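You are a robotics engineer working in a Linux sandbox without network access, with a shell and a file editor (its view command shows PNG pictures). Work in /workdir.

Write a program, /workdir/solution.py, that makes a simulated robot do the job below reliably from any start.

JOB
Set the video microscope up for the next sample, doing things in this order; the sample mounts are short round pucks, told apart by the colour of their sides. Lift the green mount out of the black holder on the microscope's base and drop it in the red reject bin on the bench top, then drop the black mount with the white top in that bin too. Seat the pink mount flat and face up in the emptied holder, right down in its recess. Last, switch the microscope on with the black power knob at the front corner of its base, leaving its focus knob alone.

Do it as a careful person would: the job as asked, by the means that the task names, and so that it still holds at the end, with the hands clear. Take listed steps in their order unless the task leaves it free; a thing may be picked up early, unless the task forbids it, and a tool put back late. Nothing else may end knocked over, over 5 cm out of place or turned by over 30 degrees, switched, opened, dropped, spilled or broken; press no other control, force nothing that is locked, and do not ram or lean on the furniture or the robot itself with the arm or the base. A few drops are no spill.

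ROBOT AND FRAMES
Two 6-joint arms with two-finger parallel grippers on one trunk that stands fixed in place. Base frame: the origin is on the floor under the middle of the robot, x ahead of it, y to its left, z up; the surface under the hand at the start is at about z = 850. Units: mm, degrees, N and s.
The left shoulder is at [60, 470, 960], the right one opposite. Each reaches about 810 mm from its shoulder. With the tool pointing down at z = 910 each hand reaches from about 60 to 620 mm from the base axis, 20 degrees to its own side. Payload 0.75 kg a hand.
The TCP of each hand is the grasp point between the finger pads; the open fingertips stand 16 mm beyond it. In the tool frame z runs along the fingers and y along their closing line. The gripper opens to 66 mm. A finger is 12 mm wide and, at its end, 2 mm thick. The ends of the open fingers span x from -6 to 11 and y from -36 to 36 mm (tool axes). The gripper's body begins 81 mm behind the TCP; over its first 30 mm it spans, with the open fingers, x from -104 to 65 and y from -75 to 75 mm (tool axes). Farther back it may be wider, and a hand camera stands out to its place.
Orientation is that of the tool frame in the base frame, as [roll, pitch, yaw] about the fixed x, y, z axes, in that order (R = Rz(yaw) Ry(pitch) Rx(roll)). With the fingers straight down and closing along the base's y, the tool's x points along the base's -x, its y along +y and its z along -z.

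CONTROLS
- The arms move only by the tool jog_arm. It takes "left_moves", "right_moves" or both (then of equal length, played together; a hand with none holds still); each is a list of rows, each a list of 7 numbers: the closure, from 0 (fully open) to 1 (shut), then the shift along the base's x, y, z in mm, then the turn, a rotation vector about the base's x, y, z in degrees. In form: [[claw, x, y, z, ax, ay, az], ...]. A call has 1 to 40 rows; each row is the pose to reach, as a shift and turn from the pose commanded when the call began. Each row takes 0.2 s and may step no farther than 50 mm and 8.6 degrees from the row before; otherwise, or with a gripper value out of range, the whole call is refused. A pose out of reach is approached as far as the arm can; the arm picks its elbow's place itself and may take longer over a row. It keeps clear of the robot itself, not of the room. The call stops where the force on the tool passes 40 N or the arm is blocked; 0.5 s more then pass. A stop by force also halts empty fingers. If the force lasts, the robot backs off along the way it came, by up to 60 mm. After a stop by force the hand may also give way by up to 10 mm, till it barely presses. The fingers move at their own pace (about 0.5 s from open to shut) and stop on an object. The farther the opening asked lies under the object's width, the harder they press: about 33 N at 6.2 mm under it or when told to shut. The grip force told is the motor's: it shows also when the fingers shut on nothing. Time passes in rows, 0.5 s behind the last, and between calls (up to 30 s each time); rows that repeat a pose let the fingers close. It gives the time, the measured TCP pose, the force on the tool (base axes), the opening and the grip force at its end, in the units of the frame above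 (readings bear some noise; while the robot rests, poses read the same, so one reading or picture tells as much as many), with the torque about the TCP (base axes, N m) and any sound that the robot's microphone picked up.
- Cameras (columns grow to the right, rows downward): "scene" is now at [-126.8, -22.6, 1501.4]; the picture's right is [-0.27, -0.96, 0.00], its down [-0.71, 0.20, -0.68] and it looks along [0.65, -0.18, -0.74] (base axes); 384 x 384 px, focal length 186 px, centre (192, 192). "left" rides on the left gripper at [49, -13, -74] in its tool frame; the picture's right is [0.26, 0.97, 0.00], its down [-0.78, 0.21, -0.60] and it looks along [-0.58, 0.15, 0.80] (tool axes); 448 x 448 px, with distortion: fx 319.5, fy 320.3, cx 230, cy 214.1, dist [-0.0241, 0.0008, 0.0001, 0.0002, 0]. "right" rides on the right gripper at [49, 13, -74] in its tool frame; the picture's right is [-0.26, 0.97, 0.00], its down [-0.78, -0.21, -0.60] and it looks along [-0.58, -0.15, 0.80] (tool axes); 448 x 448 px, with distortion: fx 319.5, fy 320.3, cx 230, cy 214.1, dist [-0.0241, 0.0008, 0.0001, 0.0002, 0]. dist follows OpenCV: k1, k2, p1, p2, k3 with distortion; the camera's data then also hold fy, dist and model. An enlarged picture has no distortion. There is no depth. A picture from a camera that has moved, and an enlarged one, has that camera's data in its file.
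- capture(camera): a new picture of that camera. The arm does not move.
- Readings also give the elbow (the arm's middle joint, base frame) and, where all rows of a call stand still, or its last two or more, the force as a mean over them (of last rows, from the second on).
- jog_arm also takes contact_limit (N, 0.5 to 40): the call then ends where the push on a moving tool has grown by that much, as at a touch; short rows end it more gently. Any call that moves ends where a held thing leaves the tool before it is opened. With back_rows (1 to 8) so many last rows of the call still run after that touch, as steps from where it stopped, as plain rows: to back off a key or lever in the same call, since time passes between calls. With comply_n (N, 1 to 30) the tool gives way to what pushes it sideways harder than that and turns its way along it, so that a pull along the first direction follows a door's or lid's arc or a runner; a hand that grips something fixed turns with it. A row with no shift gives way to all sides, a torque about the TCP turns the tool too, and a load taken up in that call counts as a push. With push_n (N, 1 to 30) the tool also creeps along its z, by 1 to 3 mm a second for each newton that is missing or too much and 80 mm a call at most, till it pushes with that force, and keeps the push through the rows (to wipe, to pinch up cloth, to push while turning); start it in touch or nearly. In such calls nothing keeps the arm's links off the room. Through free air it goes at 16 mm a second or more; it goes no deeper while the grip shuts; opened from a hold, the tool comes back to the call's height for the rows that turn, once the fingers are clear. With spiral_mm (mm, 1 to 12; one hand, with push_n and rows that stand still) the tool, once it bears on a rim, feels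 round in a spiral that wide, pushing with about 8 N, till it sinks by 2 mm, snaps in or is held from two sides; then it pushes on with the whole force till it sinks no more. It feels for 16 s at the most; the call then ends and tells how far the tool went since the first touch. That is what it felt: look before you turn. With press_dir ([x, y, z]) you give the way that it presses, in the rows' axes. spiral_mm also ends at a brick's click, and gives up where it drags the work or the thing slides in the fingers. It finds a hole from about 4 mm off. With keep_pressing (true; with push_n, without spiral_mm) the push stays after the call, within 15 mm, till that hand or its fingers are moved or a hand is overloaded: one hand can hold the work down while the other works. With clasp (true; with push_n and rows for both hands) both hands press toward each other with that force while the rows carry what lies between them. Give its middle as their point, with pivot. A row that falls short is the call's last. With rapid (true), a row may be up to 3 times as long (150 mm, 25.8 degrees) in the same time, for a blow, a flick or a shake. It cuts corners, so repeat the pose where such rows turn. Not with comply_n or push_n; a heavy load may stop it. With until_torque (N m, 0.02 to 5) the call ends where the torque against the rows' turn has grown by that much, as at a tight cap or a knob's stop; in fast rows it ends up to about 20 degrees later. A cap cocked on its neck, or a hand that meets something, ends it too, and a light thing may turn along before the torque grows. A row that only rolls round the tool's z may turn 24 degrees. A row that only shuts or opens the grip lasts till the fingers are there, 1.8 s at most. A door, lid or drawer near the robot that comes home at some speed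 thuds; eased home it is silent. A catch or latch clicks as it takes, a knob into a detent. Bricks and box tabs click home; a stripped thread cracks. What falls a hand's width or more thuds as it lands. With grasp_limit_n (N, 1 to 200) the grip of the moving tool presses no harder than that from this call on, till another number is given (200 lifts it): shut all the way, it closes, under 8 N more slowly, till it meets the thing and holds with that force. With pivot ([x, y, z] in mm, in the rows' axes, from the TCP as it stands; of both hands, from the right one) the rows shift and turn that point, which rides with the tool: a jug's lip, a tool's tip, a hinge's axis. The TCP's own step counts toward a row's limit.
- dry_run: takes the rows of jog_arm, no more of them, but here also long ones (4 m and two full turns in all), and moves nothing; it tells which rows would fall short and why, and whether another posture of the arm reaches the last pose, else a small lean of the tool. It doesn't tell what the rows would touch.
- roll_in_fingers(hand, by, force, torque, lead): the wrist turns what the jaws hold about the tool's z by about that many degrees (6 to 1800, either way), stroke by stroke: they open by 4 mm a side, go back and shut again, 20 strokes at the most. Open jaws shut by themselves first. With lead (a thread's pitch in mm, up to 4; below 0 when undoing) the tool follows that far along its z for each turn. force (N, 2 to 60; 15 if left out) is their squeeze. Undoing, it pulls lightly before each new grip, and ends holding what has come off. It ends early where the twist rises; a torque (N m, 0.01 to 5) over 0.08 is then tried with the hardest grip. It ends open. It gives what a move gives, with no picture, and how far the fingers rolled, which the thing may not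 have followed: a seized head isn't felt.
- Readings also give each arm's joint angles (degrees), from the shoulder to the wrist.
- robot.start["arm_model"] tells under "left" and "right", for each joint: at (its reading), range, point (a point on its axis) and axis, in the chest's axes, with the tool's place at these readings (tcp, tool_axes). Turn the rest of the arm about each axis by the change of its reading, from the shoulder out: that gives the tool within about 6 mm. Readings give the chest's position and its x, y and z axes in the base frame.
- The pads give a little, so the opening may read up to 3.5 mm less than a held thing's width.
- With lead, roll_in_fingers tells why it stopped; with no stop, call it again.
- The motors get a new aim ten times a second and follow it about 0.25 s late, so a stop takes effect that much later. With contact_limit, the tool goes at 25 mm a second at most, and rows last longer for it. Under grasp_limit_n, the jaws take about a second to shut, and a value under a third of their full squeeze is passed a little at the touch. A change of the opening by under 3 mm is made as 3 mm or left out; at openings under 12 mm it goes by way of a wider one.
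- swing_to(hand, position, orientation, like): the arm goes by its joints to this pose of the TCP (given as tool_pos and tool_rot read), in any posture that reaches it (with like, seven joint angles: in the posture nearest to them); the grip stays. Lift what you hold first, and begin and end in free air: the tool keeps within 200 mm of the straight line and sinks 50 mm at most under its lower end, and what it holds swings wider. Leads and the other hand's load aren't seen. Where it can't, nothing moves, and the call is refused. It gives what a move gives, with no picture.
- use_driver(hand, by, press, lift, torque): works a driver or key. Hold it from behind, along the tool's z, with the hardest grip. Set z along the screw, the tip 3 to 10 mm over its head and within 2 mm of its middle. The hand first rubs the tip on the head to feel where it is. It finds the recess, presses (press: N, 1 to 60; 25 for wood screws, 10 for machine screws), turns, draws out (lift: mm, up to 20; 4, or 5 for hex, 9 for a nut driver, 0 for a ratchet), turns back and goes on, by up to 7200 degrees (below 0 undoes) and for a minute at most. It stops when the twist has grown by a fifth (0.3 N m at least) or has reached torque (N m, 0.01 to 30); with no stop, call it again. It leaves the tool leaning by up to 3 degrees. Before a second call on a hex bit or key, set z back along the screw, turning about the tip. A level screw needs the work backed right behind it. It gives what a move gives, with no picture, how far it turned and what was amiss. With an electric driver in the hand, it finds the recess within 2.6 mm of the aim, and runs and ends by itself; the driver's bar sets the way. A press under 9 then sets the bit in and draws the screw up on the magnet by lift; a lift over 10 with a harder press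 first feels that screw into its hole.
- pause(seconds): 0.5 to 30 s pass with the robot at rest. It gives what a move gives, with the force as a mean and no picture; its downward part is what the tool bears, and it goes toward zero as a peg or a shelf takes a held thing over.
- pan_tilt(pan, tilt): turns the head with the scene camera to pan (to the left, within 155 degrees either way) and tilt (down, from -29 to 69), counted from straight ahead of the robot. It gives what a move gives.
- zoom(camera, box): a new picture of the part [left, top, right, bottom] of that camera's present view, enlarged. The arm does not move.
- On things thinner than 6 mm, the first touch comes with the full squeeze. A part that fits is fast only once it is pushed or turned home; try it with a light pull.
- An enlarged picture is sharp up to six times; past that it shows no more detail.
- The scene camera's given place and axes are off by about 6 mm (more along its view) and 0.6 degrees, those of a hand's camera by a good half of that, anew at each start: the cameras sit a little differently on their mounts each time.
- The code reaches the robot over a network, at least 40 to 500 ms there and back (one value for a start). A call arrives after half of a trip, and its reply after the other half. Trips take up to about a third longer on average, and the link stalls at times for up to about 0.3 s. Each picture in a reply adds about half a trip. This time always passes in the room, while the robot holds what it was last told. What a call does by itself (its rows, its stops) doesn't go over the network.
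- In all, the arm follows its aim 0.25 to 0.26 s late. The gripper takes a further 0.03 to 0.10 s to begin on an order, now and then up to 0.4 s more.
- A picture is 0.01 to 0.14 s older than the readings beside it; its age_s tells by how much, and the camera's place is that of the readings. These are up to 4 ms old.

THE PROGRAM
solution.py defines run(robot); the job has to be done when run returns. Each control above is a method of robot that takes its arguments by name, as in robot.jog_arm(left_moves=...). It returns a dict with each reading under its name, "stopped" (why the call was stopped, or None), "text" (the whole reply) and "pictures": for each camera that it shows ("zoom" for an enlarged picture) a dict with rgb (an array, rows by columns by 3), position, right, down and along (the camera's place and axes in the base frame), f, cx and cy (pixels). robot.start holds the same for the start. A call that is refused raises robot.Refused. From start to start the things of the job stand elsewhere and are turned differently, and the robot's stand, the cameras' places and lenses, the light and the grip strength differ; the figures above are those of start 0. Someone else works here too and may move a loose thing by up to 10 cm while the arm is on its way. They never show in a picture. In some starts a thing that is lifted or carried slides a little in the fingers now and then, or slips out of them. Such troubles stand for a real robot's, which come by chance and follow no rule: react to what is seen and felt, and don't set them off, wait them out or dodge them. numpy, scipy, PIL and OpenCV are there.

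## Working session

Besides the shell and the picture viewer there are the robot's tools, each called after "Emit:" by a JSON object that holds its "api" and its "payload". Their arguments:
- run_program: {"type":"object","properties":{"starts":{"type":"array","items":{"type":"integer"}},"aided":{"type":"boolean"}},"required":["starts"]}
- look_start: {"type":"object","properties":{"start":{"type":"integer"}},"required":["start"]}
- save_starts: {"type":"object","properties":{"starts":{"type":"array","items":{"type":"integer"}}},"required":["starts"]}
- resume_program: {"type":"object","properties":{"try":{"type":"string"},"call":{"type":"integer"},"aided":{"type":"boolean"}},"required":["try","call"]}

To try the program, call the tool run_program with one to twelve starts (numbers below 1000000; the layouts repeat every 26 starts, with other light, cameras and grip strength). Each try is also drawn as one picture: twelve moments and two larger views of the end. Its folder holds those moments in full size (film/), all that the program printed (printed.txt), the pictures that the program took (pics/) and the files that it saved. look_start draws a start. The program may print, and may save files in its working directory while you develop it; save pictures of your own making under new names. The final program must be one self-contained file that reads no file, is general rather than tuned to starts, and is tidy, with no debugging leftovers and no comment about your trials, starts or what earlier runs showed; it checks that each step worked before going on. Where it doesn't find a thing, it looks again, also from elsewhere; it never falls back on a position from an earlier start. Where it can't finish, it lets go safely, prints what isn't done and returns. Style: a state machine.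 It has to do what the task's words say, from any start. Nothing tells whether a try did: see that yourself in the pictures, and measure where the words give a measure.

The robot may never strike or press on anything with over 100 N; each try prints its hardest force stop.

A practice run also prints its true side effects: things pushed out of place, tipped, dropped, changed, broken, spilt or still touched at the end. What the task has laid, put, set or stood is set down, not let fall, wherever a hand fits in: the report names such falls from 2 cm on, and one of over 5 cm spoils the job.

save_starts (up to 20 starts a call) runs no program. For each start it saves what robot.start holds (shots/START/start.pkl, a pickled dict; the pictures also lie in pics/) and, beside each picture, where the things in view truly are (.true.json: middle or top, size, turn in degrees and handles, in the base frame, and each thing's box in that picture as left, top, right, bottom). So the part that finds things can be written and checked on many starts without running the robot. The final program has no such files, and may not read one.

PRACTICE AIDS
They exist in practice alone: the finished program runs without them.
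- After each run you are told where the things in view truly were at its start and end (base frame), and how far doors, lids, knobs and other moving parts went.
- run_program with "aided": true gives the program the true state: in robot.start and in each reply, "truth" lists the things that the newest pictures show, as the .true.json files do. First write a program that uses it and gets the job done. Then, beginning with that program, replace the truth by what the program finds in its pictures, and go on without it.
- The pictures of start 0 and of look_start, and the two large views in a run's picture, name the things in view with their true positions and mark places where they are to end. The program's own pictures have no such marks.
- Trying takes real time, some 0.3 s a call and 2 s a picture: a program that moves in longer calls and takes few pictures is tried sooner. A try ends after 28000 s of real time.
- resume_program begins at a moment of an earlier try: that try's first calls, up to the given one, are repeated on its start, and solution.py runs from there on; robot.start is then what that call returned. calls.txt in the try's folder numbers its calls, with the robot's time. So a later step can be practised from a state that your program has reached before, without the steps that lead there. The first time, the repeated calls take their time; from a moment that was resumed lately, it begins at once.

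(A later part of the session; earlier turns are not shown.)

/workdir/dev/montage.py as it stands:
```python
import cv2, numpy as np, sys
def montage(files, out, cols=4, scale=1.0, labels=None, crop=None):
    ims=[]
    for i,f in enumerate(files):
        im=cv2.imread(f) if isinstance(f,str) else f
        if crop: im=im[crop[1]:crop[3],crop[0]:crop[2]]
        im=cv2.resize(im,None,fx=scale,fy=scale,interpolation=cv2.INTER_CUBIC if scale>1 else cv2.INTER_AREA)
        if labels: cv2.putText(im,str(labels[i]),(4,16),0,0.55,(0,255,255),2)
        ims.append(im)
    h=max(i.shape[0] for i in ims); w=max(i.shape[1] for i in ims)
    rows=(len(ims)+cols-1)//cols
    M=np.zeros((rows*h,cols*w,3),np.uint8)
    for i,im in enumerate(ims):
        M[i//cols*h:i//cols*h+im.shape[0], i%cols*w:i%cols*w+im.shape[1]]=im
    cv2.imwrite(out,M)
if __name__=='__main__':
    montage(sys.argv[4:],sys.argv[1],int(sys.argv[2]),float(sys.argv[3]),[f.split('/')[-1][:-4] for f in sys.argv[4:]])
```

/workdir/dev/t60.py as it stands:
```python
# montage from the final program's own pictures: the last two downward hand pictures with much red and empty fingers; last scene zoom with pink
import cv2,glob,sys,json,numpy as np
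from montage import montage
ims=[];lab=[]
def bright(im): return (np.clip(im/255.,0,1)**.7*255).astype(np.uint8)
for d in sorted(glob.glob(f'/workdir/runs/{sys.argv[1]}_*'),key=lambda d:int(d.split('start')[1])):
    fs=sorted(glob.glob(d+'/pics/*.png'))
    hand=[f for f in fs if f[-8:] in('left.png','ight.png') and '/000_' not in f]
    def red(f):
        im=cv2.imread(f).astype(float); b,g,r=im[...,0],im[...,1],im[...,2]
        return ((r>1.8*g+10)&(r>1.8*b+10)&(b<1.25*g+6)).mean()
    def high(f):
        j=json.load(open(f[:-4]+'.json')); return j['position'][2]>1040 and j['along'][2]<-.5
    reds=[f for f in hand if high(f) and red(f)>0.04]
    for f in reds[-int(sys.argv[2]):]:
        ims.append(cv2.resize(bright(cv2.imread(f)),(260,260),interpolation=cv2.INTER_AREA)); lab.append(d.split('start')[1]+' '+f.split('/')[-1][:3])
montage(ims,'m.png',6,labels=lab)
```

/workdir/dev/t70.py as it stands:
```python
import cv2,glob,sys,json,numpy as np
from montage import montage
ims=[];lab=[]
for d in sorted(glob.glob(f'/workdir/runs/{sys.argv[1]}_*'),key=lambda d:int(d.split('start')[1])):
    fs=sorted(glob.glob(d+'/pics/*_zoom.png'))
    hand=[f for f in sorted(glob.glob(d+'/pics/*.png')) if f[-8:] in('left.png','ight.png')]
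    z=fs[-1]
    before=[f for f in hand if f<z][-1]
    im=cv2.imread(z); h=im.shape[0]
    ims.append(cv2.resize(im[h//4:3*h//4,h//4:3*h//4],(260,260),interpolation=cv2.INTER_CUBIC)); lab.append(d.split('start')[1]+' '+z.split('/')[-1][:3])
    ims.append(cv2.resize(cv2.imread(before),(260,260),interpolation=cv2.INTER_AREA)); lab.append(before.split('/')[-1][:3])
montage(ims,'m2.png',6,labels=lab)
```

Emit:
{"api": "run_program", "payload": {"starts": [3034,3012,3013,3014,3015,3016,3017,3018,3019,3020,3021,3022]}}

```text
start 3034: the program ran to its end; ended at 343 s after 163 calls; force stops 0; side effects: none; picture: runs/033_start3034/film.png
truly, at the start (base frame, mm): rough mount middle [590.0, -20.0, 904.0], turned 0.0 degrees; micrograph bench reject bin top [504.0, -345.0, 853.0], turned 106.0 degrees; rough mount middle [371.0, -208.0, 863.0], turned -160.0 degrees; polished mount middle [307.0, -261.0, 863.0], turned 49.0 degrees; video microscope stage top [590.0, -20.0, 891.0], turned -90.0 degrees; video microscope power switch middle [490.0, 50.0, 896.0], turned to 0.0 degrees (shut 0.0, open 90.0); polisher speed dial middle [455.0, 305.0, 951.0], turned to 0.0 degrees (shut 0.0, open 120.0); polisher wheel middle [620.0, 430.0, 949.0], turned to 0.0 degrees (shut 0.0, open 360.0); video microscope capture button middle [490.0, -190.0, 892.0], slid to -0.0 (shut 0.0, open 5.0); reject bin middle [514.0, -342.0, 900.0], turned 106.0 degrees; housing dryer heat dial middle [470.0, -515.0, 951.0], turned to 0.0 degrees (shut 0.0, open 120.0); video microscope focus dial middle [590.0, -140.0, 896.0], turned to 0.0 degrees (shut 0.0, open 120.0); micrograph bench left drawer middle [451.0, 340.0, 741.0], slid to 0.0 (shut 0.0, open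 340.0); polished mount middle [380.0, 150.0, 863.0], turned 0.0 degrees
truly, at the end (base frame, mm): rough mount middle [499.0, -347.0, 872.0], turned 115.0 degrees; polished mount middle [588.0, -21.0, 904.0], turned 129.0 degrees; video microscope stage top [590.0, -20.0, 891.0], turned -90.0 degrees; video microscope power switch middle [490.0, 50.0, 896.0], turned to 90.0 degrees (shut 0.0, open 90.0); housing dryer heat dial middle [470.0, -515.0, 951.0], turned to 0.0 degrees (shut 0.0, open 120.0); housing dryer lid middle [590.0, -650.0, 991.0], turned to -0.0 degrees (shut 0.0, open 85.0); polisher speed dial middle [455.0, 305.0, 951.0], turned to 0.0 degrees (shut 0.0, open 120.0); reject bin middle [514.0, -342.0, 900.0], turned 106.0 degrees; polisher wheel middle [620.0, 430.0, 949.0], turned to 0.0 degrees (shut 0.0, open 360.0)
truly, parts that move: video microscope power switch turns from 0 (shut) to 90 (open) degrees: 0 at the start, 0 to 90 on the way, 90 at the end; polisher speed dial turns from 0 (shut) to 120 (open) degrees: 0 at the start, 0 to 0 on the way, 0 at the end; polisher wheel turns from 0 (shut) to 360 (open) degrees: 0 at the start, 0 to 0 on the way, 0 at the end; video microscope capture button slides from 0 (shut) to 5 (open) mm: -0 at the start, -0 to -0 on the way, -0 at the end; housing dryer heat dial turns from 0 (shut) to 120 (open) degrees: 0 at the start, 0 to 0 on the way, 0 at the end; video microscope focus dial turns from 0 (shut) to 120 (open) degrees: 0 at the start, 0 to 0 on the way, 0 at the end; micrograph bench left drawer slides from 0 (shut) to 340 (open) mm: 0 at the start, 0 to 0 on the way, 0 at the end; housing dryer lid turns from 0 (shut) to 85 (open) degrees: -0 at the start, -0 to -0 on the way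, -0 at the end
The job is done.

start 3012: the program ran to its end; ended at 399 s after 224 calls; force stops 0; side effects: none; picture: runs/033_start3012/film.png
truly, at the start (base frame, mm): rough mount middle [640.0, 30.0, 904.0], turned 0.0 degrees; rough mount middle [421.0, 4.0, 863.0], turned -73.0 degrees; polished mount middle [368.0, -218.0, 863.0], turned 143.0 degrees; video microscope stage top [640.0, 30.0, 891.0], turned -90.0 degrees; video microscope power switch middle [540.0, 100.0, 896.0], turned to 0.0 degrees (shut 0.0, open 90.0); video microscope capture button middle [540.0, -140.0, 892.0], slid to -0.0 (shut 0.0, open 5.0); reject bin middle [571.0, -312.0, 900.0], turned -179.0 degrees; housing dryer heat dial middle [520.0, -465.0, 951.0], turned to 0.0 degrees (shut 0.0, open 120.0); polisher speed dial middle [505.0, 355.0, 951.0], turned to 0.0 degrees (shut 0.0, open 120.0); video microscope focus dial middle [640.0, -90.0, 896.0], turned to 0.0 degrees (shut 0.0, open 120.0)
truly, at the end (base frame, mm): polished mount middle [639.0, 30.0, 904.0], turned 152.0 degrees; video microscope stage top [640.0, 30.0, 891.0], turned -90.0 degrees; video microscope power switch middle [540.0, 100.0, 896.0], turned to 90.0 degrees (shut 0.0, open 90.0); housing dryer heat dial middle [520.0, -465.0, 951.0], turned to 0.0 degrees (shut 0.0, open 120.0); polisher speed dial middle [505.0, 355.0, 951.0], turned to 0.0 degrees (shut 0.0, open 120.0); housing dryer lid middle [640.0, -600.0, 991.0], turned to -0.0 degrees (shut 0.0, open 85.0); polisher wheel middle [670.0, 480.0, 949.0], turned to 0.0 degrees (shut 0.0, open 360.0)
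truly, parts that move: video microscope power switch turns from 0 (shut) to 90 (open) degrees: 0 at the start, 0 to 90 on the way, 90 at the end; video microscope capture button slides from 0 (shut) to 5 (open) mm: -0 at the start, -0 to -0 on the way, -0 at the end; housing dryer heat dial turns from 0 (shut) to 120 (open) degrees: 0 at the start, 0 to 0 on the way, 0 at the end; polisher speed dial turns from 0 (shut) to 120 (open) degrees: 0 at the start, 0 to 0 on the way, 0 at the end; video microscope focus dial turns from 0 (shut) to 120 (open) degrees: 0 at the start, 0 to 0 on the way, 0 at the end; housing dryer lid turns from 0 (shut) to 85 (open) degrees: -0 at the start, -0 to -0 on the way, -0 at the end; micrograph bench left drawer slides from 0 (shut) to 340 (open) mm: 0 at the start, 0 to 0 on the way, 0 at the end; polisher wheel turns from 0 (shut) to 360 (open) degrees: 0 at the start, 0 to 0 on the way, 0 at the end
The job is done.

start 3013: the program ran to its end; ended at 275 s after 165 calls; force stops 0; side effects: none; picture: runs/033_start3013/film.png
truly, at the start (base frame, mm): rough mount middle [590.0, 280.0, 904.0], turned 0.0 degrees; micrograph bench reject bin top [586.0, -55.0, 853.0], turned -74.0 degrees; rough mount middle [360.0, 105.0, 863.0], turned -123.0 degrees; polished mount middle [368.0, -45.0, 863.0], turned -106.0 degrees; video microscope stage top [590.0, 280.0, 891.0], turned -90.0 degrees; video microscope power switch middle [490.0, 350.0, 896.0], turned to 0.0 degrees (shut 0.0, open 90.0); polished mount middle [380.0, 450.0, 863.0], turned 0.0 degrees; housing dryer lid middle [590.0, -350.0, 991.0], turned to -0.0 degrees (shut 0.0, open 85.0); housing dryer heat dial middle [470.0,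 -215.0, 951.0], turned to 0.0 degrees (shut 0.0, open 120.0); video microscope focus dial middle [590.0, 160.0, 896.0], turned to 0.0 degrees (shut 0.0, open 120.0); polisher speed dial middle [455.0, 605.0, 951.0], turned to 0.0 degrees (shut 0.0, open 120.0)
truly, at the end (base frame, mm): rough mount middle [530.0, -40.0, 866.0], turned -105.0 degrees; micrograph bench reject bin top [586.0, -55.0, 853.0], turned -74.0 degrees; rough mount middle [616.0, -45.0, 872.0], turned 107.0 degrees; polished mount middle [589.0, 278.0, 904.0], turned -67.0 degrees; video microscope stage top [590.0, 280.0, 891.0], turned -90.0 degrees; video microscope power switch middle [490.0, 350.0, 896.0], turned to 90.0 degrees (shut 0.0, open 90.0); polisher speed dial middle [455.0, 605.0, 951.0], turned to 0.0 degrees (shut 0.0, open 120.0); polished mount middle [380.0, 450.0, 863.0], turned 0.0 degrees; housing dryer lid middle [590.0, -350.0, 991.0], turned to -0.0 degrees (shut 0.0, open 85.0); polisher wheel middle [620.0, 730.0, 949.0], turned to 0.0 degrees (shut 0.0, open 360.0)
truly, parts that move: video microscope power switch turns from 0 (shut) to 90 (open) degrees: 0 at the start, 0 to 90 on the way, 90 at the end; housing dryer lid turns from 0 (shut) to 85 (open) degrees: -0 at the start, -0 to -0 on the way, -0 at the end; housing dryer heat dial turns from 0 (shut) to 120 (open) degrees: 0 at the start, 0 to 0 on the way, 0 at the end; video microscope focus dial turns from 0 (shut) to 120 (open) degrees: 0 at the start, 0 to 0 on the way, 0 at the end; polisher speed dial turns from 0 (shut) to 120 (open) degrees: 0 at the start, 0 to 0 on the way, 0 at the end; polisher wheel turns from 0 (shut) to 360 (open) degrees: 0 at the start, 0 to 0 on the way, 0 at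 the end; video microscope capture button slides from 0 (shut) to 5 (open) mm: -0 at the start, -0 to -0 on the way, -0 at the end; micrograph bench left drawer slides from 0 (shut) to 340 (open) mm: 0 at the start, 0 to 0 on the way, 0 at the end
The job is done.

start 3014: the program ran to its end; ended at 417 s after 206 calls; force stops 0; side effects: none; picture: runs/033_start3014/film.png
truly, at the start (base frame, mm): rough mount middle [590.0, 30.0, 904.0], turned 0.0 degrees; rough mount middle [388.0, -119.0, 863.0], turned 69.0 degrees; polished mount middle [471.0, -290.0, 863.0], turned 98.0 degrees; video microscope stage top [590.0, 30.0, 891.0], turned -90.0 degrees; video microscope power switch middle [490.0, 100.0, 896.0], turned to 0.0 degrees (shut 0.0, open 90.0); polished mount middle [380.0, 200.0, 863.0], turned 0.0 degrees; video microscope capture button middle [490.0, -140.0, 892.0], slid to -0.0 (shut 0.0, open 5.0); polisher speed dial middle [455.0, 355.0, 951.0], turned to 0.0 degrees (shut 0.0, open 120.0); housing dryer heat dial middle [470.0, -465.0, 951.0], turned to 0.0 degrees (shut 0.0, open 120.0); video microscope focus dial middle [590.0, -90.0, 896.0], turned to 0.0 degrees (shut 0.0, open 120.0); reject bin middle [590.0, -295.0, 900.0], turned -179.0 degrees
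truly, at the end (base frame, mm): rough mount middle [634.0, -256.0, 866.0], turned 154.0 degrees; polished mount middle [589.0, 28.0, 904.0], turned 138.0 degrees; video microscope stage top [590.0, 30.0, 891.0], turned -90.0 degrees; video microscope power switch middle [490.0, 100.0, 896.0], turned to 90.0 degrees (shut 0.0, open 90.0); housing dryer heat dial middle [470.0, -465.0, 951.0], turned to 0.0 degrees (shut 0.0, open 120.0); polisher speed dial middle [455.0, 355.0, 951.0], turned to 0.0 degrees (shut 0.0, open 120.0); housing dryer lid middle [590.0, -600.0, 991.0], turned to -0.0 degrees (shut 0.0, open 85.0); polisher wheel middle [620.0, 480.0, 949.0], turned to 0.0 degrees (shut 0.0, open 360.0)
truly, parts that move: video microscope power switch turns from 0 (shut) to 90 (open) degrees: 0 at the start, 0 to 90 on the way, 90 at the end; video microscope capture button slides from 0 (shut) to 5 (open) mm: -0 at the start, -0 to -0 on the way, -0 at the end; polisher speed dial turns from 0 (shut) to 120 (open) degrees: 0 at the start, 0 to 0 on the way, 0 at the end; housing dryer heat dial turns from 0 (shut) to 120 (open) degrees: 0 at the start, 0 to 0 on the way, 0 at the end; video microscope focus dial turns from 0 (shut) to 120 (open) degrees: 0 at the start, 0 to 0 on the way, 0 at the end; polisher wheel turns from 0 (shut) to 360 (open) degrees: 0 at the start, 0 to 0 on the way, 0 at the end; housing dryer lid turns from 0 (shut) to 85 (open) degrees: -0 at the start, -0 to -0 on the way, -0 at the end; micrograph bench left drawer slides from 0 (shut) to 340 (open) mm: 0 at the start, 0 to 0 on the way, 0 at the end
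The job is done.

start 3015: the program ran to its end; ended at 277 s after 173 calls; force stops 0; side effects: none; picture: runs/033_start3015/film.png
truly, at the start (base frame, mm): rough mount middle [690.0, 280.0, 904.0], turned 0.0 degrees; rough mount middle [442.0, 201.0, 863.0], turned -85.0 degrees; polished mount middle [408.0, 24.0, 863.0], turned -132.0 degrees; video microscope stage top [690.0, 280.0, 891.0], turned -90.0 degrees; video microscope power switch middle [590.0, 350.0, 896.0], turned to 0.0 degrees (shut 0.0, open 90.0); polished mount middle [480.0, 450.0, 863.0], turned 0.0 degrees; polisher speed dial middle [555.0, 605.0, 951.0], turned to 0.0 degrees (shut 0.0, open 120.0); housing dryer heat dial middle [570.0, -215.0, 951.0], turned to 0.0 degrees (shut 0.0, open 120.0); housing dryer lid middle [690.0, -350.0, 991.0], turned to -0.0 degrees (shut 0.0, open 85.0)
truly, at the end (base frame, mm): rough mount middle [579.0, -78.0, 872.0], turned -155.0 degrees; polished mount middle [687.0, 280.0, 904.0], turned -1.0 degrees; video microscope stage top [690.0, 280.0, 891.0], turned -90.0 degrees; video microscope power switch middle [590.0, 350.0, 896.0], turned to 90.0 degrees (shut 0.0, open 90.0); polisher speed dial middle [555.0, 605.0, 951.0], turned to 0.0 degrees (shut 0.0, open 120.0); polished mount middle [480.0, 450.0, 863.0], turned 0.0 degrees
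truly, parts that move: video microscope power switch turns from 0 (shut) to 90 (open) degrees: 0 at the start, 0 to 90 on the way, 90 at the end; polisher speed dial turns from 0 (shut) to 120 (open) degrees: 0 at the start, 0 to 0 on the way, 0 at the end; housing dryer heat dial turns from 0 (shut) to 120 (open) degrees: 0 at the start, 0 to 0 on the way, 0 at the end; housing dryer lid turns from 0 (shut) to 85 (open) degrees: -0 at the start, -0 to -0 on the way, -0 at the end; video microscope capture button slides from 0 (shut) to 5 (open) mm: -0 at the start, -0 to -0 on the way, -0 at the end; video microscope focus dial turns from 0 (shut) to 120 (open) degrees: 0 at the start, 0 to 0 on the way, 0 at the end; micrograph bench left drawer slides from 0 (shut) to 340 (open) mm: 0 at the start, 0 to 0 on the way, 0 at the end; polisher wheel turns from 0 (shut) to 360 (open) degrees: 0 at the start, 0 to 0 on the way, 0 at the end
The job is done.

start 3016: the program ran to its end; ended at 317 s after 167 calls; force stops 0; side effects: none; picture: runs/033_start3016/film.png
truly, at the start (base frame, mm): rough mount middle [590.0, -20.0, 904.0], turned 0.0 degrees; micrograph bench reject bin top [409.0, -351.0, 853.0], turned 175.0 degrees; rough mount middle [310.0, -61.0, 863.0], turned 145.0 degrees; polished mount middle [361.0, -188.0, 863.0], turned -54.0 degrees; video microscope stage top [590.0, -20.0, 891.0], turned -90.0 degrees; video microscope power switch middle [490.0, 50.0, 896.0], turned to 0.0 degrees (shut 0.0, open 90.0); polished mount middle [380.0, 150.0, 863.0], turned 0.0 degrees; video microscope capture button middle [490.0, -190.0, 892.0], slid to -0.0 (shut 0.0, open 5.0); reject bin middle [410.0, -341.0, 900.0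], turned 175.0 degrees; polisher speed dial middle [455.0, 305.0, 951.0], turned to 0.0 degrees (shut 0.0, open 120.0); video microscope focus dial middle [590.0, -140.0, 896.0], turned to 0.0 degrees (shut 0.0, open 120.0); housing dryer heat dial middle [470.0, -515.0, 951.0], turned to 0.0 degrees (shut 0.0, open 120.0)
truly, at the end (base frame, mm): rough mount middle [423.0, -349.0, 866.0], turned 178.0 degrees; micrograph bench reject bin top [409.0, -351.0, 853.0], turned 175.0 degrees; polished mount middle [589.0, -22.0, 904.0], turned 73.0 degrees; video microscope stage top [590.0, -20.0, 891.0], turned -90.0 degrees; video microscope power switch middle [490.0, 50.0, 896.0], turned to 90.0 degrees (shut 0.0, open 90.0); housing dryer heat dial middle [470.0, -515.0, 951.0], turned to 0.0 degrees (shut 0.0, open 120.0); housing dryer lid middle [590.0, -650.0, 991.0], turned to -0.0 degrees (shut 0.0, open 85.0); reject bin middle [410.0, -341.0, 900.0], turned 175.0 degrees; polisher speed dial middle [455.0, 305.0, 951.0], turned to 0.0 degrees (shut 0.0, open 120.0); polisher wheel middle [620.0, 430.0, 949.0], turned to 0.0 degrees (shut 0.0, open 360.0)
truly, parts that move: video microscope power switch turns from 0 (shut) to 90 (open) degrees: 0 at the start, 0 to 90 on the way, 90 at the end; video microscope capture button slides from 0 (shut) to 5 (open) mm: -0 at the start, -0 to -0 on the way, -0 at the end; polisher speed dial turns from 0 (shut) to 120 (open) degrees: 0 at the start, 0 to 0 on the way, 0 at the end; video microscope focus dial turns from 0 (shut) to 120 (open) degrees: 0 at the start, 0 to 0 on the way, 0 at the end; housing dryer heat dial turns from 0 (shut) to 120 (open) degrees: 0 at the start, 0 to 0 on the way, 0 at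 the end; polisher wheel turns from 0 (shut) to 360 (open) degrees: 0 at the start, 0 to 0 on the way, 0 at the end; housing dryer lid turns from 0 (shut) to 85 (open) degrees: -0 at the start, -0 to -0 on the way, -0 at the end; micrograph bench left drawer slides from 0 (shut) to 340 (open) mm: 0 at the start, 0 to 0 on the way, 0 at the end
The job is done.

start 3017: the program ran to its end; ended at 289 s after 166 calls; force stops 0; side effects: none; picture: runs/033_start3017/film.png
truly, at the start (base frame, mm): rough mount middle [590.0, -20.0, 904.0], turned 0.0 degrees; micrograph bench reject bin top [518.0, -367.0, 853.0], turned 81.0 degrees; rough mount middle [359.0, -175.0, 863.0], turned -171.0 degrees; polished mount middle [372.0, -369.0, 863.0], turned 159.0 degrees; video microscope stage top [590.0, -20.0, 891.0], turned -90.0 degrees; video microscope power switch middle [490.0, 50.0, 896.0], turned to 0.0 degrees (shut 0.0, open 90.0); polisher speed dial middle [455.0, 305.0, 951.0], turned to 0.0 degrees (shut 0.0, open 120.0); video microscope capture button middle [490.0, -190.0, 892.0], slid to -0.0 (shut 0.0, open 5.0); reject bin middle [528.0, -369.0, 900.0], turned 81.0 degrees; polisher wheel middle [620.0, 430.0, 949.0], turned to 0.0 degrees (shut 0.0, open 360.0); housing dryer heat dial middle [470.0, -515.0, 951.0], turned to 0.0 degrees (shut 0.0, open 120.0); video microscope focus dial middle [590.0, -140.0, 896.0], turned to 0.0 degrees (shut 0.0, open 120.0); polished mount middle [380.0, 150.0, 863.0], turned 0.0 degrees
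truly, at the end (base frame, mm): rough mount middle [484.0, -363.0, 866.0], turned -82.0 degrees; micrograph bench reject bin top [518.0, -367.0, 853.0], turned 81.0 degrees; rough mount middle [540.0, -370.0, 866.0], turned 137.0 degrees; polished mount middle [589.0, -22.0, 904.0], turned -58.0 degrees; video microscope stage top [590.0, -20.0, 891.0], turned -90.0 degrees; video microscope power switch middle [490.0, 50.0, 896.0], turned to 90.0 degrees (shut 0.0, open 90.0); housing dryer heat dial middle [470.0, -515.0, 951.0], turned to 0.0 degrees (shut 0.0, open 120.0); housing dryer lid middle [590.0, -650.0, 991.0], turned to -0.0 degrees (shut 0.0, open 85.0); polisher speed dial middle [455.0, 305.0, 951.0], turned to 0.0 degrees (shut 0.0, open 120.0); reject bin middle [528.0, -369.0, 900.0], turned 81.0 degrees; polisher wheel middle [620.0, 430.0, 949.0], turned to 0.0 degrees (shut 0.0, open 360.0)
truly, parts that move: video microscope power switch turns from 0 (shut) to 90 (open) degrees: 0 at the start, 0 to 90 on the way, 90 at the end; polisher speed dial turns from 0 (shut) to 120 (open) degrees: 0 at the start, 0 to 0 on the way, 0 at the end; video microscope capture button slides from 0 (shut) to 5 (open) mm: -0 at the start, -0 to -0 on the way, -0 at the end; polisher wheel turns from 0 (shut) to 360 (open) degrees: 0 at the start, 0 to 0 on the way, 0 at the end; housing dryer heat dial turns from 0 (shut) to 120 (open) degrees: 0 at the start, 0 to 0 on the way, 0 at the end; video microscope focus dial turns from 0 (shut) to 120 (open) degrees: 0 at the start, 0 to 0 on the way, 0 at the end; housing dryer lid turns from 0 (shut) to 85 (open) degrees: -0 at the start, -0 to -0 on the way, -0 at the end; micrograph bench left drawer slides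 from 0 (shut) to 340 (open) mm: 0 at the start, 0 to 0 on the way, 0 at the end
The job is done.

start 3018: the program ran to its end; ended at 352 s after 183 calls; force stops 0; side effects: none; picture: runs/033_start3018/film.png
truly, at the start (base frame, mm): rough mount middle [590.0, 280.0, 904.0], turned 0.0 degrees; rough mount middle [332.0, 90.0, 863.0], turned -38.0 degrees; polished mount middle [412.0, 64.0, 863.0], turned -106.0 degrees; video microscope stage top [590.0, 280.0, 891.0], turned -90.0 degrees; video microscope power switch middle [490.0, 350.0, 896.0], turned to 0.0 degrees (shut 0.0, open 90.0); housing dryer lid middle [590.0, -350.0, 991.0], turned to -0.0 degrees (shut 0.0, open 85.0); polished mount middle [380.0, 450.0, 863.0], turned 0.0 degrees; housing dryer heat dial middle [470.0, -215.0, 951.0], turned to 0.0 degrees (shut 0.0, open 120.0); polisher speed dial middle [455.0, 605.0, 951.0], turned to 0.0 degrees (shut 0.0, open 120.0)
truly, at the end (base frame, mm): polished mount middle [588.0, 282.0, 904.0], turned 148.0 degrees; video microscope stage top [590.0, 280.0, 891.0], turned -90.0 degrees; video microscope power switch middle [490.0, 350.0, 896.0], turned to 90.0 degrees (shut 0.0, open 90.0); polisher speed dial middle [455.0, 605.0, 951.0], turned to 0.0 degrees (shut 0.0, open 120.0); polished mount middle [380.0, 450.0, 863.0], turned 0.0 degrees; housing dryer lid middle [590.0, -350.0, 991.0], turned to -0.0 degrees (shut 0.0, open 85.0); polisher wheel middle [620.0, 730.0, 949.0], turned to 0.0 degrees (shut 0.0, open 360.0); housing dryer heat dial middle [470.0, -215.0, 951.0], turned to 0.0 degrees (shut 0.0, open 120.0)
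truly, parts that move: video microscope power switch turns from 0 (shut) to 90 (open) degrees: 0 at the start, 0 to 90 on the way, 90 at the end; housing dryer lid turns from 0 (shut) to 85 (open) degrees: -0 at the start, -0 to -0 on the way, -0 at the end; housing dryer heat dial turns from 0 (shut) to 120 (open) degrees: 0 at the start, 0 to 0 on the way, 0 at the end; polisher speed dial turns from 0 (shut) to 120 (open) degrees: 0 at the start, 0 to 0 on the way, 0 at the end; polisher wheel turns from 0 (shut) to 360 (open) degrees: 0 at the start, 0 to 0 on the way, 0 at the end; video microscope capture button slides from 0 (shut) to 5 (open) mm: -0 at the start, -0 to -0 on the way, -0 at the end; video microscope focus dial turns from 0 (shut) to 120 (open) degrees: 0 at the start, 0 to 0 on the way, 0 at the end; micrograph bench left drawer slides from 0 (shut) to 340 (open) mm: 0 at the start, 0 to 0 on the way, 0 at the end
PICK: the black mount is no longer there
The job is done.

start 3019: the program ran to its end; ended at 293 s after 160 calls; force stops 0; side effects: none; picture: runs/033_start3019/film.png
truly, at the start (base frame, mm): rough mount middle [590.0, 280.0, 904.0], turned 0.0 degrees; rough mount middle [368.0, 106.0, 863.0], turned -173.0 degrees; polished mount middle [308.0, -28.0, 863.0], turned 156.0 degrees; video microscope stage top [590.0, 280.0, 891.0], turned -90.0 degrees; video microscope power switch middle [490.0, 350.0, 896.0], turned to 0.0 degrees (shut 0.0, open 90.0); housing dryer lid middle [590.0, -350.0, 991.0], turned to -0.0 degrees (shut 0.0, open 85.0); polished mount middle [380.0, 450.0, 863.0], turned 0.0 degrees; housing dryer heat dial middle [470.0, -215.0, 951.0], turned to 0.0 degrees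 (shut 0.0, open 120.0); video microscope focus dial middle [590.0, 160.0, 896.0], turned to 0.0 degrees (shut 0.0, open 120.0); polisher speed dial middle [455.0, 605.0, 951.0], turned to 0.0 degrees (shut 0.0, open 120.0)
truly, at the end (base frame, mm): rough mount middle [433.0, -60.0, 866.0], turned 163.0 degrees; polished mount middle [590.0, 280.0, 904.0], turned -164.0 degrees; video microscope stage top [590.0, 280.0, 891.0], turned -90.0 degrees; video microscope power switch middle [490.0, 350.0, 896.0], turned to 90.0 degrees (shut 0.0, open 90.0); polisher speed dial middle [455.0, 605.0, 951.0], turned to 0.0 degrees (shut 0.0, open 120.0); polished mount middle [380.0, 450.0, 863.0], turned 0.0 degrees; housing dryer lid middle [590.0, -350.0, 991.0], turned to -0.0 degrees (shut 0.0, open 85.0); polisher wheel middle [620.0, 730.0, 949.0], turned to 0.0 degrees (shut 0.0, open 360.0); housing dryer heat dial middle [470.0, -215.0, 951.0], turned to 0.0 degrees (shut 0.0, open 120.0)
truly, parts that move: video microscope power switch turns from 0 (shut) to 90 (open) degrees: 0 at the start, 0 to 90 on the way, 90 at the end; housing dryer lid turns from 0 (shut) to 85 (open) degrees: -0 at the start, -0 to -0 on the way, -0 at the end; housing dryer heat dial turns from 0 (shut) to 120 (open) degrees: 0 at the start, 0 to 0 on the way, 0 at the end; video microscope focus dial turns from 0 (shut) to 120 (open) degrees: 0 at the start, 0 to 0 on the way, 0 at the end; polisher speed dial turns from 0 (shut) to 120 (open) degrees: 0 at the start, 0 to 0 on the way, 0 at the end; polisher wheel turns from 0 (shut) to 360 (open) degrees: 0 at the start, 0 to 0 on the way, 0 at the end; video microscope capture button slides from 0 (shut) to 5 (open) mm: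 -0 at the start, -0 to -0 on the way, -0 at the end; micrograph bench left drawer slides from 0 (shut) to 340 (open) mm: 0 at the start, 0 to 0 on the way, 0 at the end
The job is done.

start 3020: the program ran to its end; ended at 322 s after 161 calls; force stops 0; side effects: none; picture: runs/033_start3020/film.png
truly, at the start (base frame, mm): rough mount middle [590.0, -20.0, 904.0], turned 0.0 degrees; micrograph bench reject bin top [516.0, -346.0, 853.0], turned -108.0 degrees; rough mount middle [296.0, -115.0, 863.0], turned 104.0 degrees; polished mount middle [315.0, -188.0, 863.0], turned 119.0 degrees; video microscope stage top [590.0, -20.0, 891.0], turned -90.0 degrees; video microscope power switch middle [490.0, 50.0, 896.0], turned to 0.0 degrees (shut 0.0, open 90.0); polished mount middle [380.0, 150.0, 863.0], turned 0.0 degrees; video microscope capture button middle [490.0, -190.0, 892.0], slid to -0.0 (shut 0.0, open 5.0); polisher speed dial middle [455.0, 305.0, 951.0], turned to 0.0 degrees (shut 0.0, open 120.0); reject bin middle [507.0, -343.0, 900.0], turned -108.0 degrees; video microscope focus dial middle [590.0, -140.0, 896.0], turned to 0.0 degrees (shut 0.0, open 120.0); housing dryer heat dial middle [470.0, -515.0, 951.0], turned to 0.0 degrees (shut 0.0, open 120.0)
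truly, at the end (base frame, mm): rough mount middle [500.0, -342.0, 872.0], turned -104.0 degrees; micrograph bench reject bin top [516.0, -346.0, 853.0], turned -108.0 degrees; rough mount middle [540.0, -314.0, 866.0], turned 145.0 degrees; polished mount middle [587.0, -20.0, 904.0], turned 171.0 degrees; video microscope stage top [590.0, -20.0, 891.0], turned -90.0 degrees; video microscope power switch middle [490.0, 50.0, 896.0], turned to 90.0 degrees (shut 0.0, open 90.0); housing dryer heat dial middle [470.0, -515.0, 951.0], turned to 0.0 degrees (shut 0.0, open 120.0); housing dryer lid middle [590.0, -650.0, 991.0], turned to -0.0 degrees (shut 0.0, open 85.0); polisher speed dial middle [455.0, 305.0, 951.0], turned to 0.0 degrees (shut 0.0, open 120.0); polisher wheel middle [620.0, 430.0, 949.0], turned to 0.0 degrees (shut 0.0, open 360.0); reject bin middle [507.0, -343.0, 900.0], turned -108.0 degrees
truly, parts that move: video microscope power switch turns from 0 (shut) to 90 (open) degrees: 0 at the start, 0 to 90 on the way, 90 at the end; video microscope capture button slides from 0 (shut) to 5 (open) mm: -0 at the start, -0 to -0 on the way, -0 at the end; polisher speed dial turns from 0 (shut) to 120 (open) degrees: 0 at the start, 0 to 0 on the way, 0 at the end; video microscope focus dial turns from 0 (shut) to 120 (open) degrees: 0 at the start, 0 to 0 on the way, 0 at the end; housing dryer heat dial turns from 0 (shut) to 120 (open) degrees: 0 at the start, 0 to 0 on the way, 0 at the end; polisher wheel turns from 0 (shut) to 360 (open) degrees: 0 at the start, 0 to 0 on the way, 0 at the end; housing dryer lid turns from 0 (shut) to 85 (open) degrees: -0 at the start, -0 to -0 on the way, -0 at the end; micrograph bench left drawer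 slides from 0 (shut) to 340 (open) mm: 0 at the start, 0 to 0 on the way, 0 at the end
The job is done.

start 3021: the program ran to its end; ended at 361 s after 219 calls; force stops 0; side effects: none; picture: runs/033_start3021/film.png
truly, at the start (base frame, mm): rough mount middle [690.0, 180.0, 904.0], turned 0.0 degrees; micrograph bench reject bin top [539.0, -185.0, 853.0], turned -70.0 degrees; rough mount middle [467.0, 51.0, 863.0], turned 150.0 degrees; polished mount middle [502.0, -13.0, 863.0], turned 57.0 degrees; video microscope stage top [690.0, 180.0, 891.0], turned -90.0 degrees; reject bin middle [530.0, -188.0, 900.0], turned -70.0 degrees; video microscope capture button middle [590.0, 10.0, 892.0], slid to -0.0 (shut 0.0, open 5.0); polisher speed dial middle [555.0, 505.0, 951.0], turned to 0.0 degrees (shut 0.0, open 120.0); housing dryer heat dial middle [570.0, -315.0, 951.0], turned to 0.0 degrees (shut 0.0, open 120.0)
truly, at the end (base frame, mm): rough mount middle [490.0, -232.0, 866.0], turned 8.0 degrees; micrograph bench reject bin top [539.0, -185.0, 853.0], turned -70.0 degrees; rough mount middle [535.0, -176.0, 866.0], turned 127.0 degrees; polished mount middle [687.0, 180.0, 904.0], turned 52.0 degrees; video microscope stage top [690.0, 180.0, 891.0], turned -90.0 degrees; video microscope power switch middle [590.0, 250.0, 896.0], turned to 90.0 degrees (shut 0.0, open 90.0); polisher speed dial middle [555.0, 505.0, 951.0], turned to 0.0 degrees (shut 0.0, open 120.0); polished mount middle [480.0, 350.0, 863.0], turned 0.0 degrees; housing dryer heat dial middle [570.0, -315.0, 951.0], turned to 0.0 degrees (shut 0.0, open 120.0)
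truly, parts that move: video microscope capture button slides from 0 (shut) to 5 (open) mm: -0 at the start, -0 to -0 on the way, -0 at the end; polisher speed dial turns from 0 (shut) to 120 (open) degrees: 0 at the start, 0 to 0 on the way, 0 at the end; housing dryer heat dial turns from 0 (shut) to 120 (open) degrees: 0 at the start, 0 to 0 on the way, 0 at the end; video microscope power switch turns from 0 (shut) to 90 (open) degrees: 0 at the start, 0 to 90 on the way, 90 at the end; video microscope focus dial turns from 0 (shut) to 120 (open) degrees: 0 at the start, 0 to 0 on the way, 0 at the end; micrograph bench left drawer slides from 0 (shut) to 340 (open) mm: 0 at the start, 0 to 0 on the way, 0 at the end; polisher wheel turns from 0 (shut) to 360 (open) degrees: 0 at the start, 0 to 0 on the way, 0 at the end; housing dryer lid turns from 0 (shut) to 85 (open) degrees: -0 at the start, -0 to -0 on the way, -0 at the end
PICK: the pink mount is no longer there
The job is done.

start 3022: the program ran to its end; ended at 394 s after 205 calls; force stops 0; side effects: none; picture: runs/033_start3022/film.png
truly, at the start (base frame, mm): rough mount middle [590.0, 180.0, 904.0], turned 0.0 degrees; micrograph bench reject bin top [470.0, -180.0, 853.0], turned 90.0 degrees; rough mount middle [403.0, 80.0, 863.0], turned 93.0 degrees; polished mount middle [383.0, -42.0, 863.0], turned -176.0 degrees; video microscope stage top [590.0, 180.0, 891.0], turned -90.0 degrees; video microscope power switch middle [490.0, 250.0, 896.0], turned to 0.0 degrees (shut 0.0, open 90.0); housing dryer heat dial middle [470.0, -315.0, 951.0], turned to 0.0 degrees (shut 0.0, open 120.0); polished mount middle [380.0, 350.0, 863.0], turned 0.0 degrees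; housing dryer lid middle [590.0, -450.0, 991.0], turned to -0.0 degrees (shut 0.0, open 85.0); polisher speed dial middle [455.0, 505.0, 951.0], turned to 0.0 degrees (shut 0.0, open 120.0); video microscope focus dial middle [590.0, 60.0, 896.0], turned to 0.0 degrees (shut 0.0, open 120.0); reject bin middle [480.0, -180.0, 900.0], turned 90.0 degrees
truly, at the end (base frame, mm): rough mount middle [470.0, -181.0, 866.0], turned 105.0 degrees; micrograph bench reject bin top [470.0, -180.0, 853.0], turned 90.0 degrees; polished mount middle [590.0, 183.0, 904.0], turned 117.0 degrees; video microscope stage top [590.0, 180.0, 891.0], turned -90.0 degrees; video microscope power switch middle [490.0, 250.0, 896.0], turned to 90.0 degrees (shut 0.0, open 90.0); polisher speed dial middle [455.0, 505.0, 951.0], turned to 0.0 degrees (shut 0.0, open 120.0); housing dryer lid middle [590.0, -450.0, 991.0], turned to -0.0 degrees (shut 0.0, open 85.0); housing dryer heat dial middle [470.0, -315.0, 951.0], turned to 0.0 degrees (shut 0.0, open 120.0); polished mount middle [380.0, 350.0, 863.0], turned 0.0 degrees; polisher wheel middle [620.0, 630.0, 949.0], turned to 0.0 degrees (shut 0.0, open 360.0)
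truly, parts that move: video microscope power switch turns from 0 (shut) to 90 (open) degrees: 0 at the start, 0 to 90 on the way, 90 at the end; housing dryer heat dial turns from 0 (shut) to 120 (open) degrees: 0 at the start, 0 to 0 on the way, 0 at the end; housing dryer lid turns from 0 (shut) to 85 (open) degrees: -0 at the start, -0 to -0 on the way, -0 at the end; polisher speed dial turns from 0 (shut) to 120 (open) degrees: 0 at the start, 0 to 0 on the way, 0 at the end; video microscope focus dial turns from 0 (shut) to 120 (open) degrees: 0 at the start, 0 to 0 on the way, 0 at the end; polisher wheel turns from 0 (shut) to 360 (open) degrees: 0 at the start, 0 to 0 on the way, 0 at the end; video microscope capture button slides from 0 (shut) to 5 (open) mm: -0 at the start, -0 to -0 on the way, -0 at the end; micrograph bench left drawer slides from 0 (shut) to 340 (open) mm: 0 at the start, 0 to 0 on the way, 0 at the end
The job is done.
```

```bash
cd /workdir/dev && python3 t60.py 033 1 && python3 t70.py 033 && cat > t73.py <<'P'
# pictures around a withdrawal: all zooms and hand pictures between two call numbers
import cv2,glob,sys
from montage import montage
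d=glob.glob(f'/workdir/runs/{sys.argv[1]}_start{sys.argv[2]}')[0]
fs=[f for f in sorted(glob.glob(d+'/pics/*.png')) if int(sys.argv[3])<=int(f.split('/')[-1][:3])<=int(sys.argv[4])]
montage([cv2.resize(cv2.imread(f),(260,260),interpolation=cv2.INTER_AREA) for f in fs],sys.argv[5],6,labels=[f.split('/')[-1][:-4] for f in fs])
P
ls ../runs/033_start3018/pics/*.png | sed 's/.*\///' | tr '\n' ' '; echo; ls ../runs/033_start3021/pics/*.png | sed 's/.*\///' | tr '\n' ' '
```

```text
000_left.png 000_right.png 000_scene.png 006_scene.png 007_zoom.png 008_zoom.png 009_zoom.png 010_zoom.png 011_zoom.png 017_left.png 020_left.png 025_left.png 032_right.png 035_right.png 039_right.png 042_zoom.png 043_zoom.png 048_left.png 049_zoom.png 055_left.png 060_left.png 068_left.png 074_left.png 075_zoom.png 084_right.png 087_zoom.png 088_zoom.png 093_right.png 095_zoom.png 098_right.png 106_zoom.png 107_zoom.png 108_zoom.png 109_zoom.png 114_right.png 115_zoom.png 119_right.png 124_right.png 130_right.png 136_right.png 137_zoom.png 144_right.png 146_zoom.png 147_zoom.png 152_left.png 153_zoom.png 157_left.png 160_left.png 166_left.png 173_left.png 176_left.png 180_left.png 183_left.png 186_left.png 189_left.png 194_left.png 197_zoom.png 202_left.png 205_left.png 208_left.png 217_left.png 
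000_left.png 000_right.png 000_scene.png 006_scene.png 007_zoom.png 008_zoom.png 009_zoom.png 010_zoom.png 011_zoom.png 017_left.png 020_left.png 024_left.png 031_right.png 034_right.png 038_right.png 041_zoom.png 042_zoom.png 043_zoom.png 049_left.png 050_zoom.png 055_left.png 058_left.png 062_left.png 069_left.png 070_zoom.png 074_left.png 079_left.png 082_left.png 087_left.png 094_right.png 095_zoom.png 100_right.png 103_right.png 110_right.png 116_right.png 117_zoom.png 125_right.png 127_zoom.png 128_zoom.png 133_right.png 134_zoom.png 139_right.png 142_right.png 148_right.png 154_right.png 155_zoom.png 162_right.png 164_zoom.png 165_zoom.png 170_left.png 171_zoom.png 177_zoom.png 178_zoom.png 180_zoom.png 181_zoom.png 185_left.png 186_zoom.png 192_left.png 196_left.png 201_left.png 207_left.png 210_left.png 213_left.png 216_left.png 220_left.png 223_left.png 227_left.png 231_zoom.png 235_left.png 238_left.png 241_left.png 244_left.png 254_left.png 
```

View /workdir/dev/m.png

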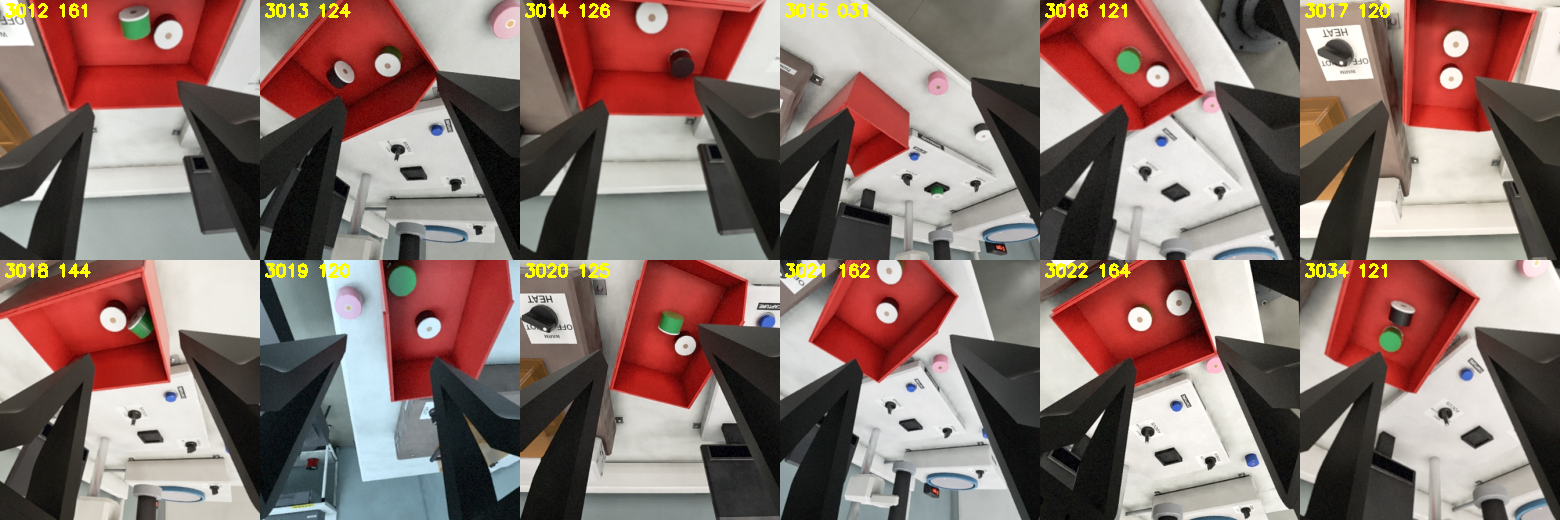

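View /workdir/dev/m2.png

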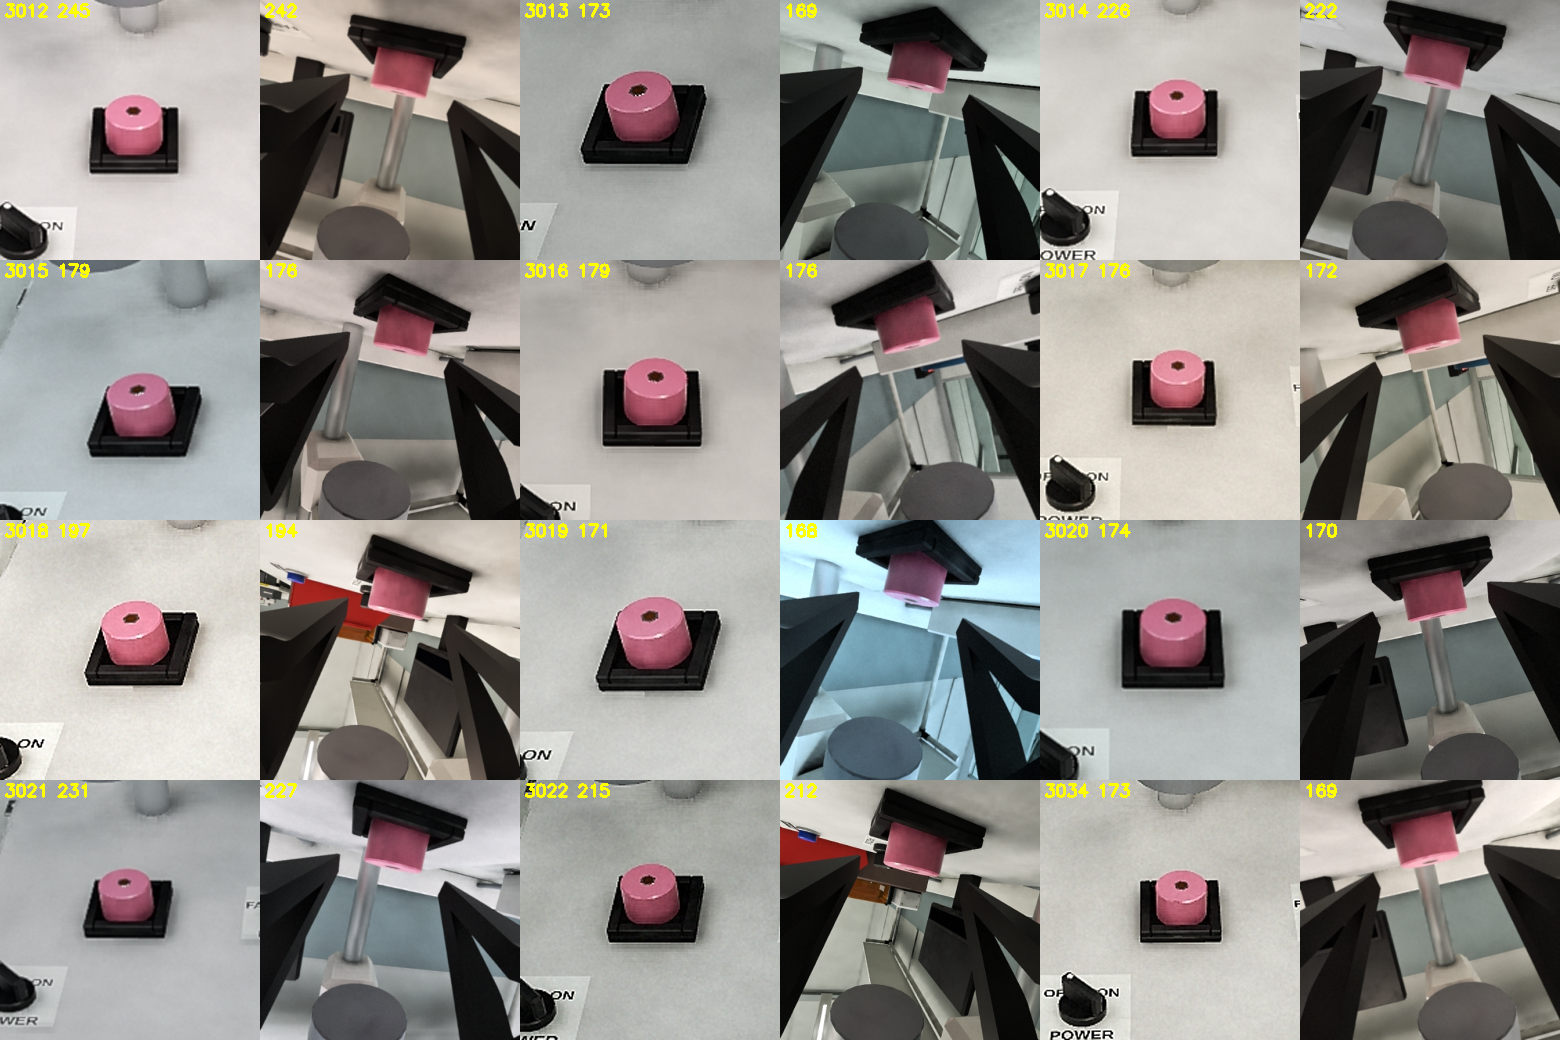

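```bash
cd /workdir/dev && python3 t73.py 033 3015 75 135 m.png; python3 t73.py 033 3018 87 119 m2.png; python3 t73.py 033 3021 164 196 m3.png; python3 - <<'P'
import cv2,numpy as np
ims=[cv2.imread(f'/workdir/dev/{n}.png') for n in ('m2','m3')]
cv2.imwrite('/workdir/dev/m2.png',np.vstack(ims))
P
```

```text
(no output)
```

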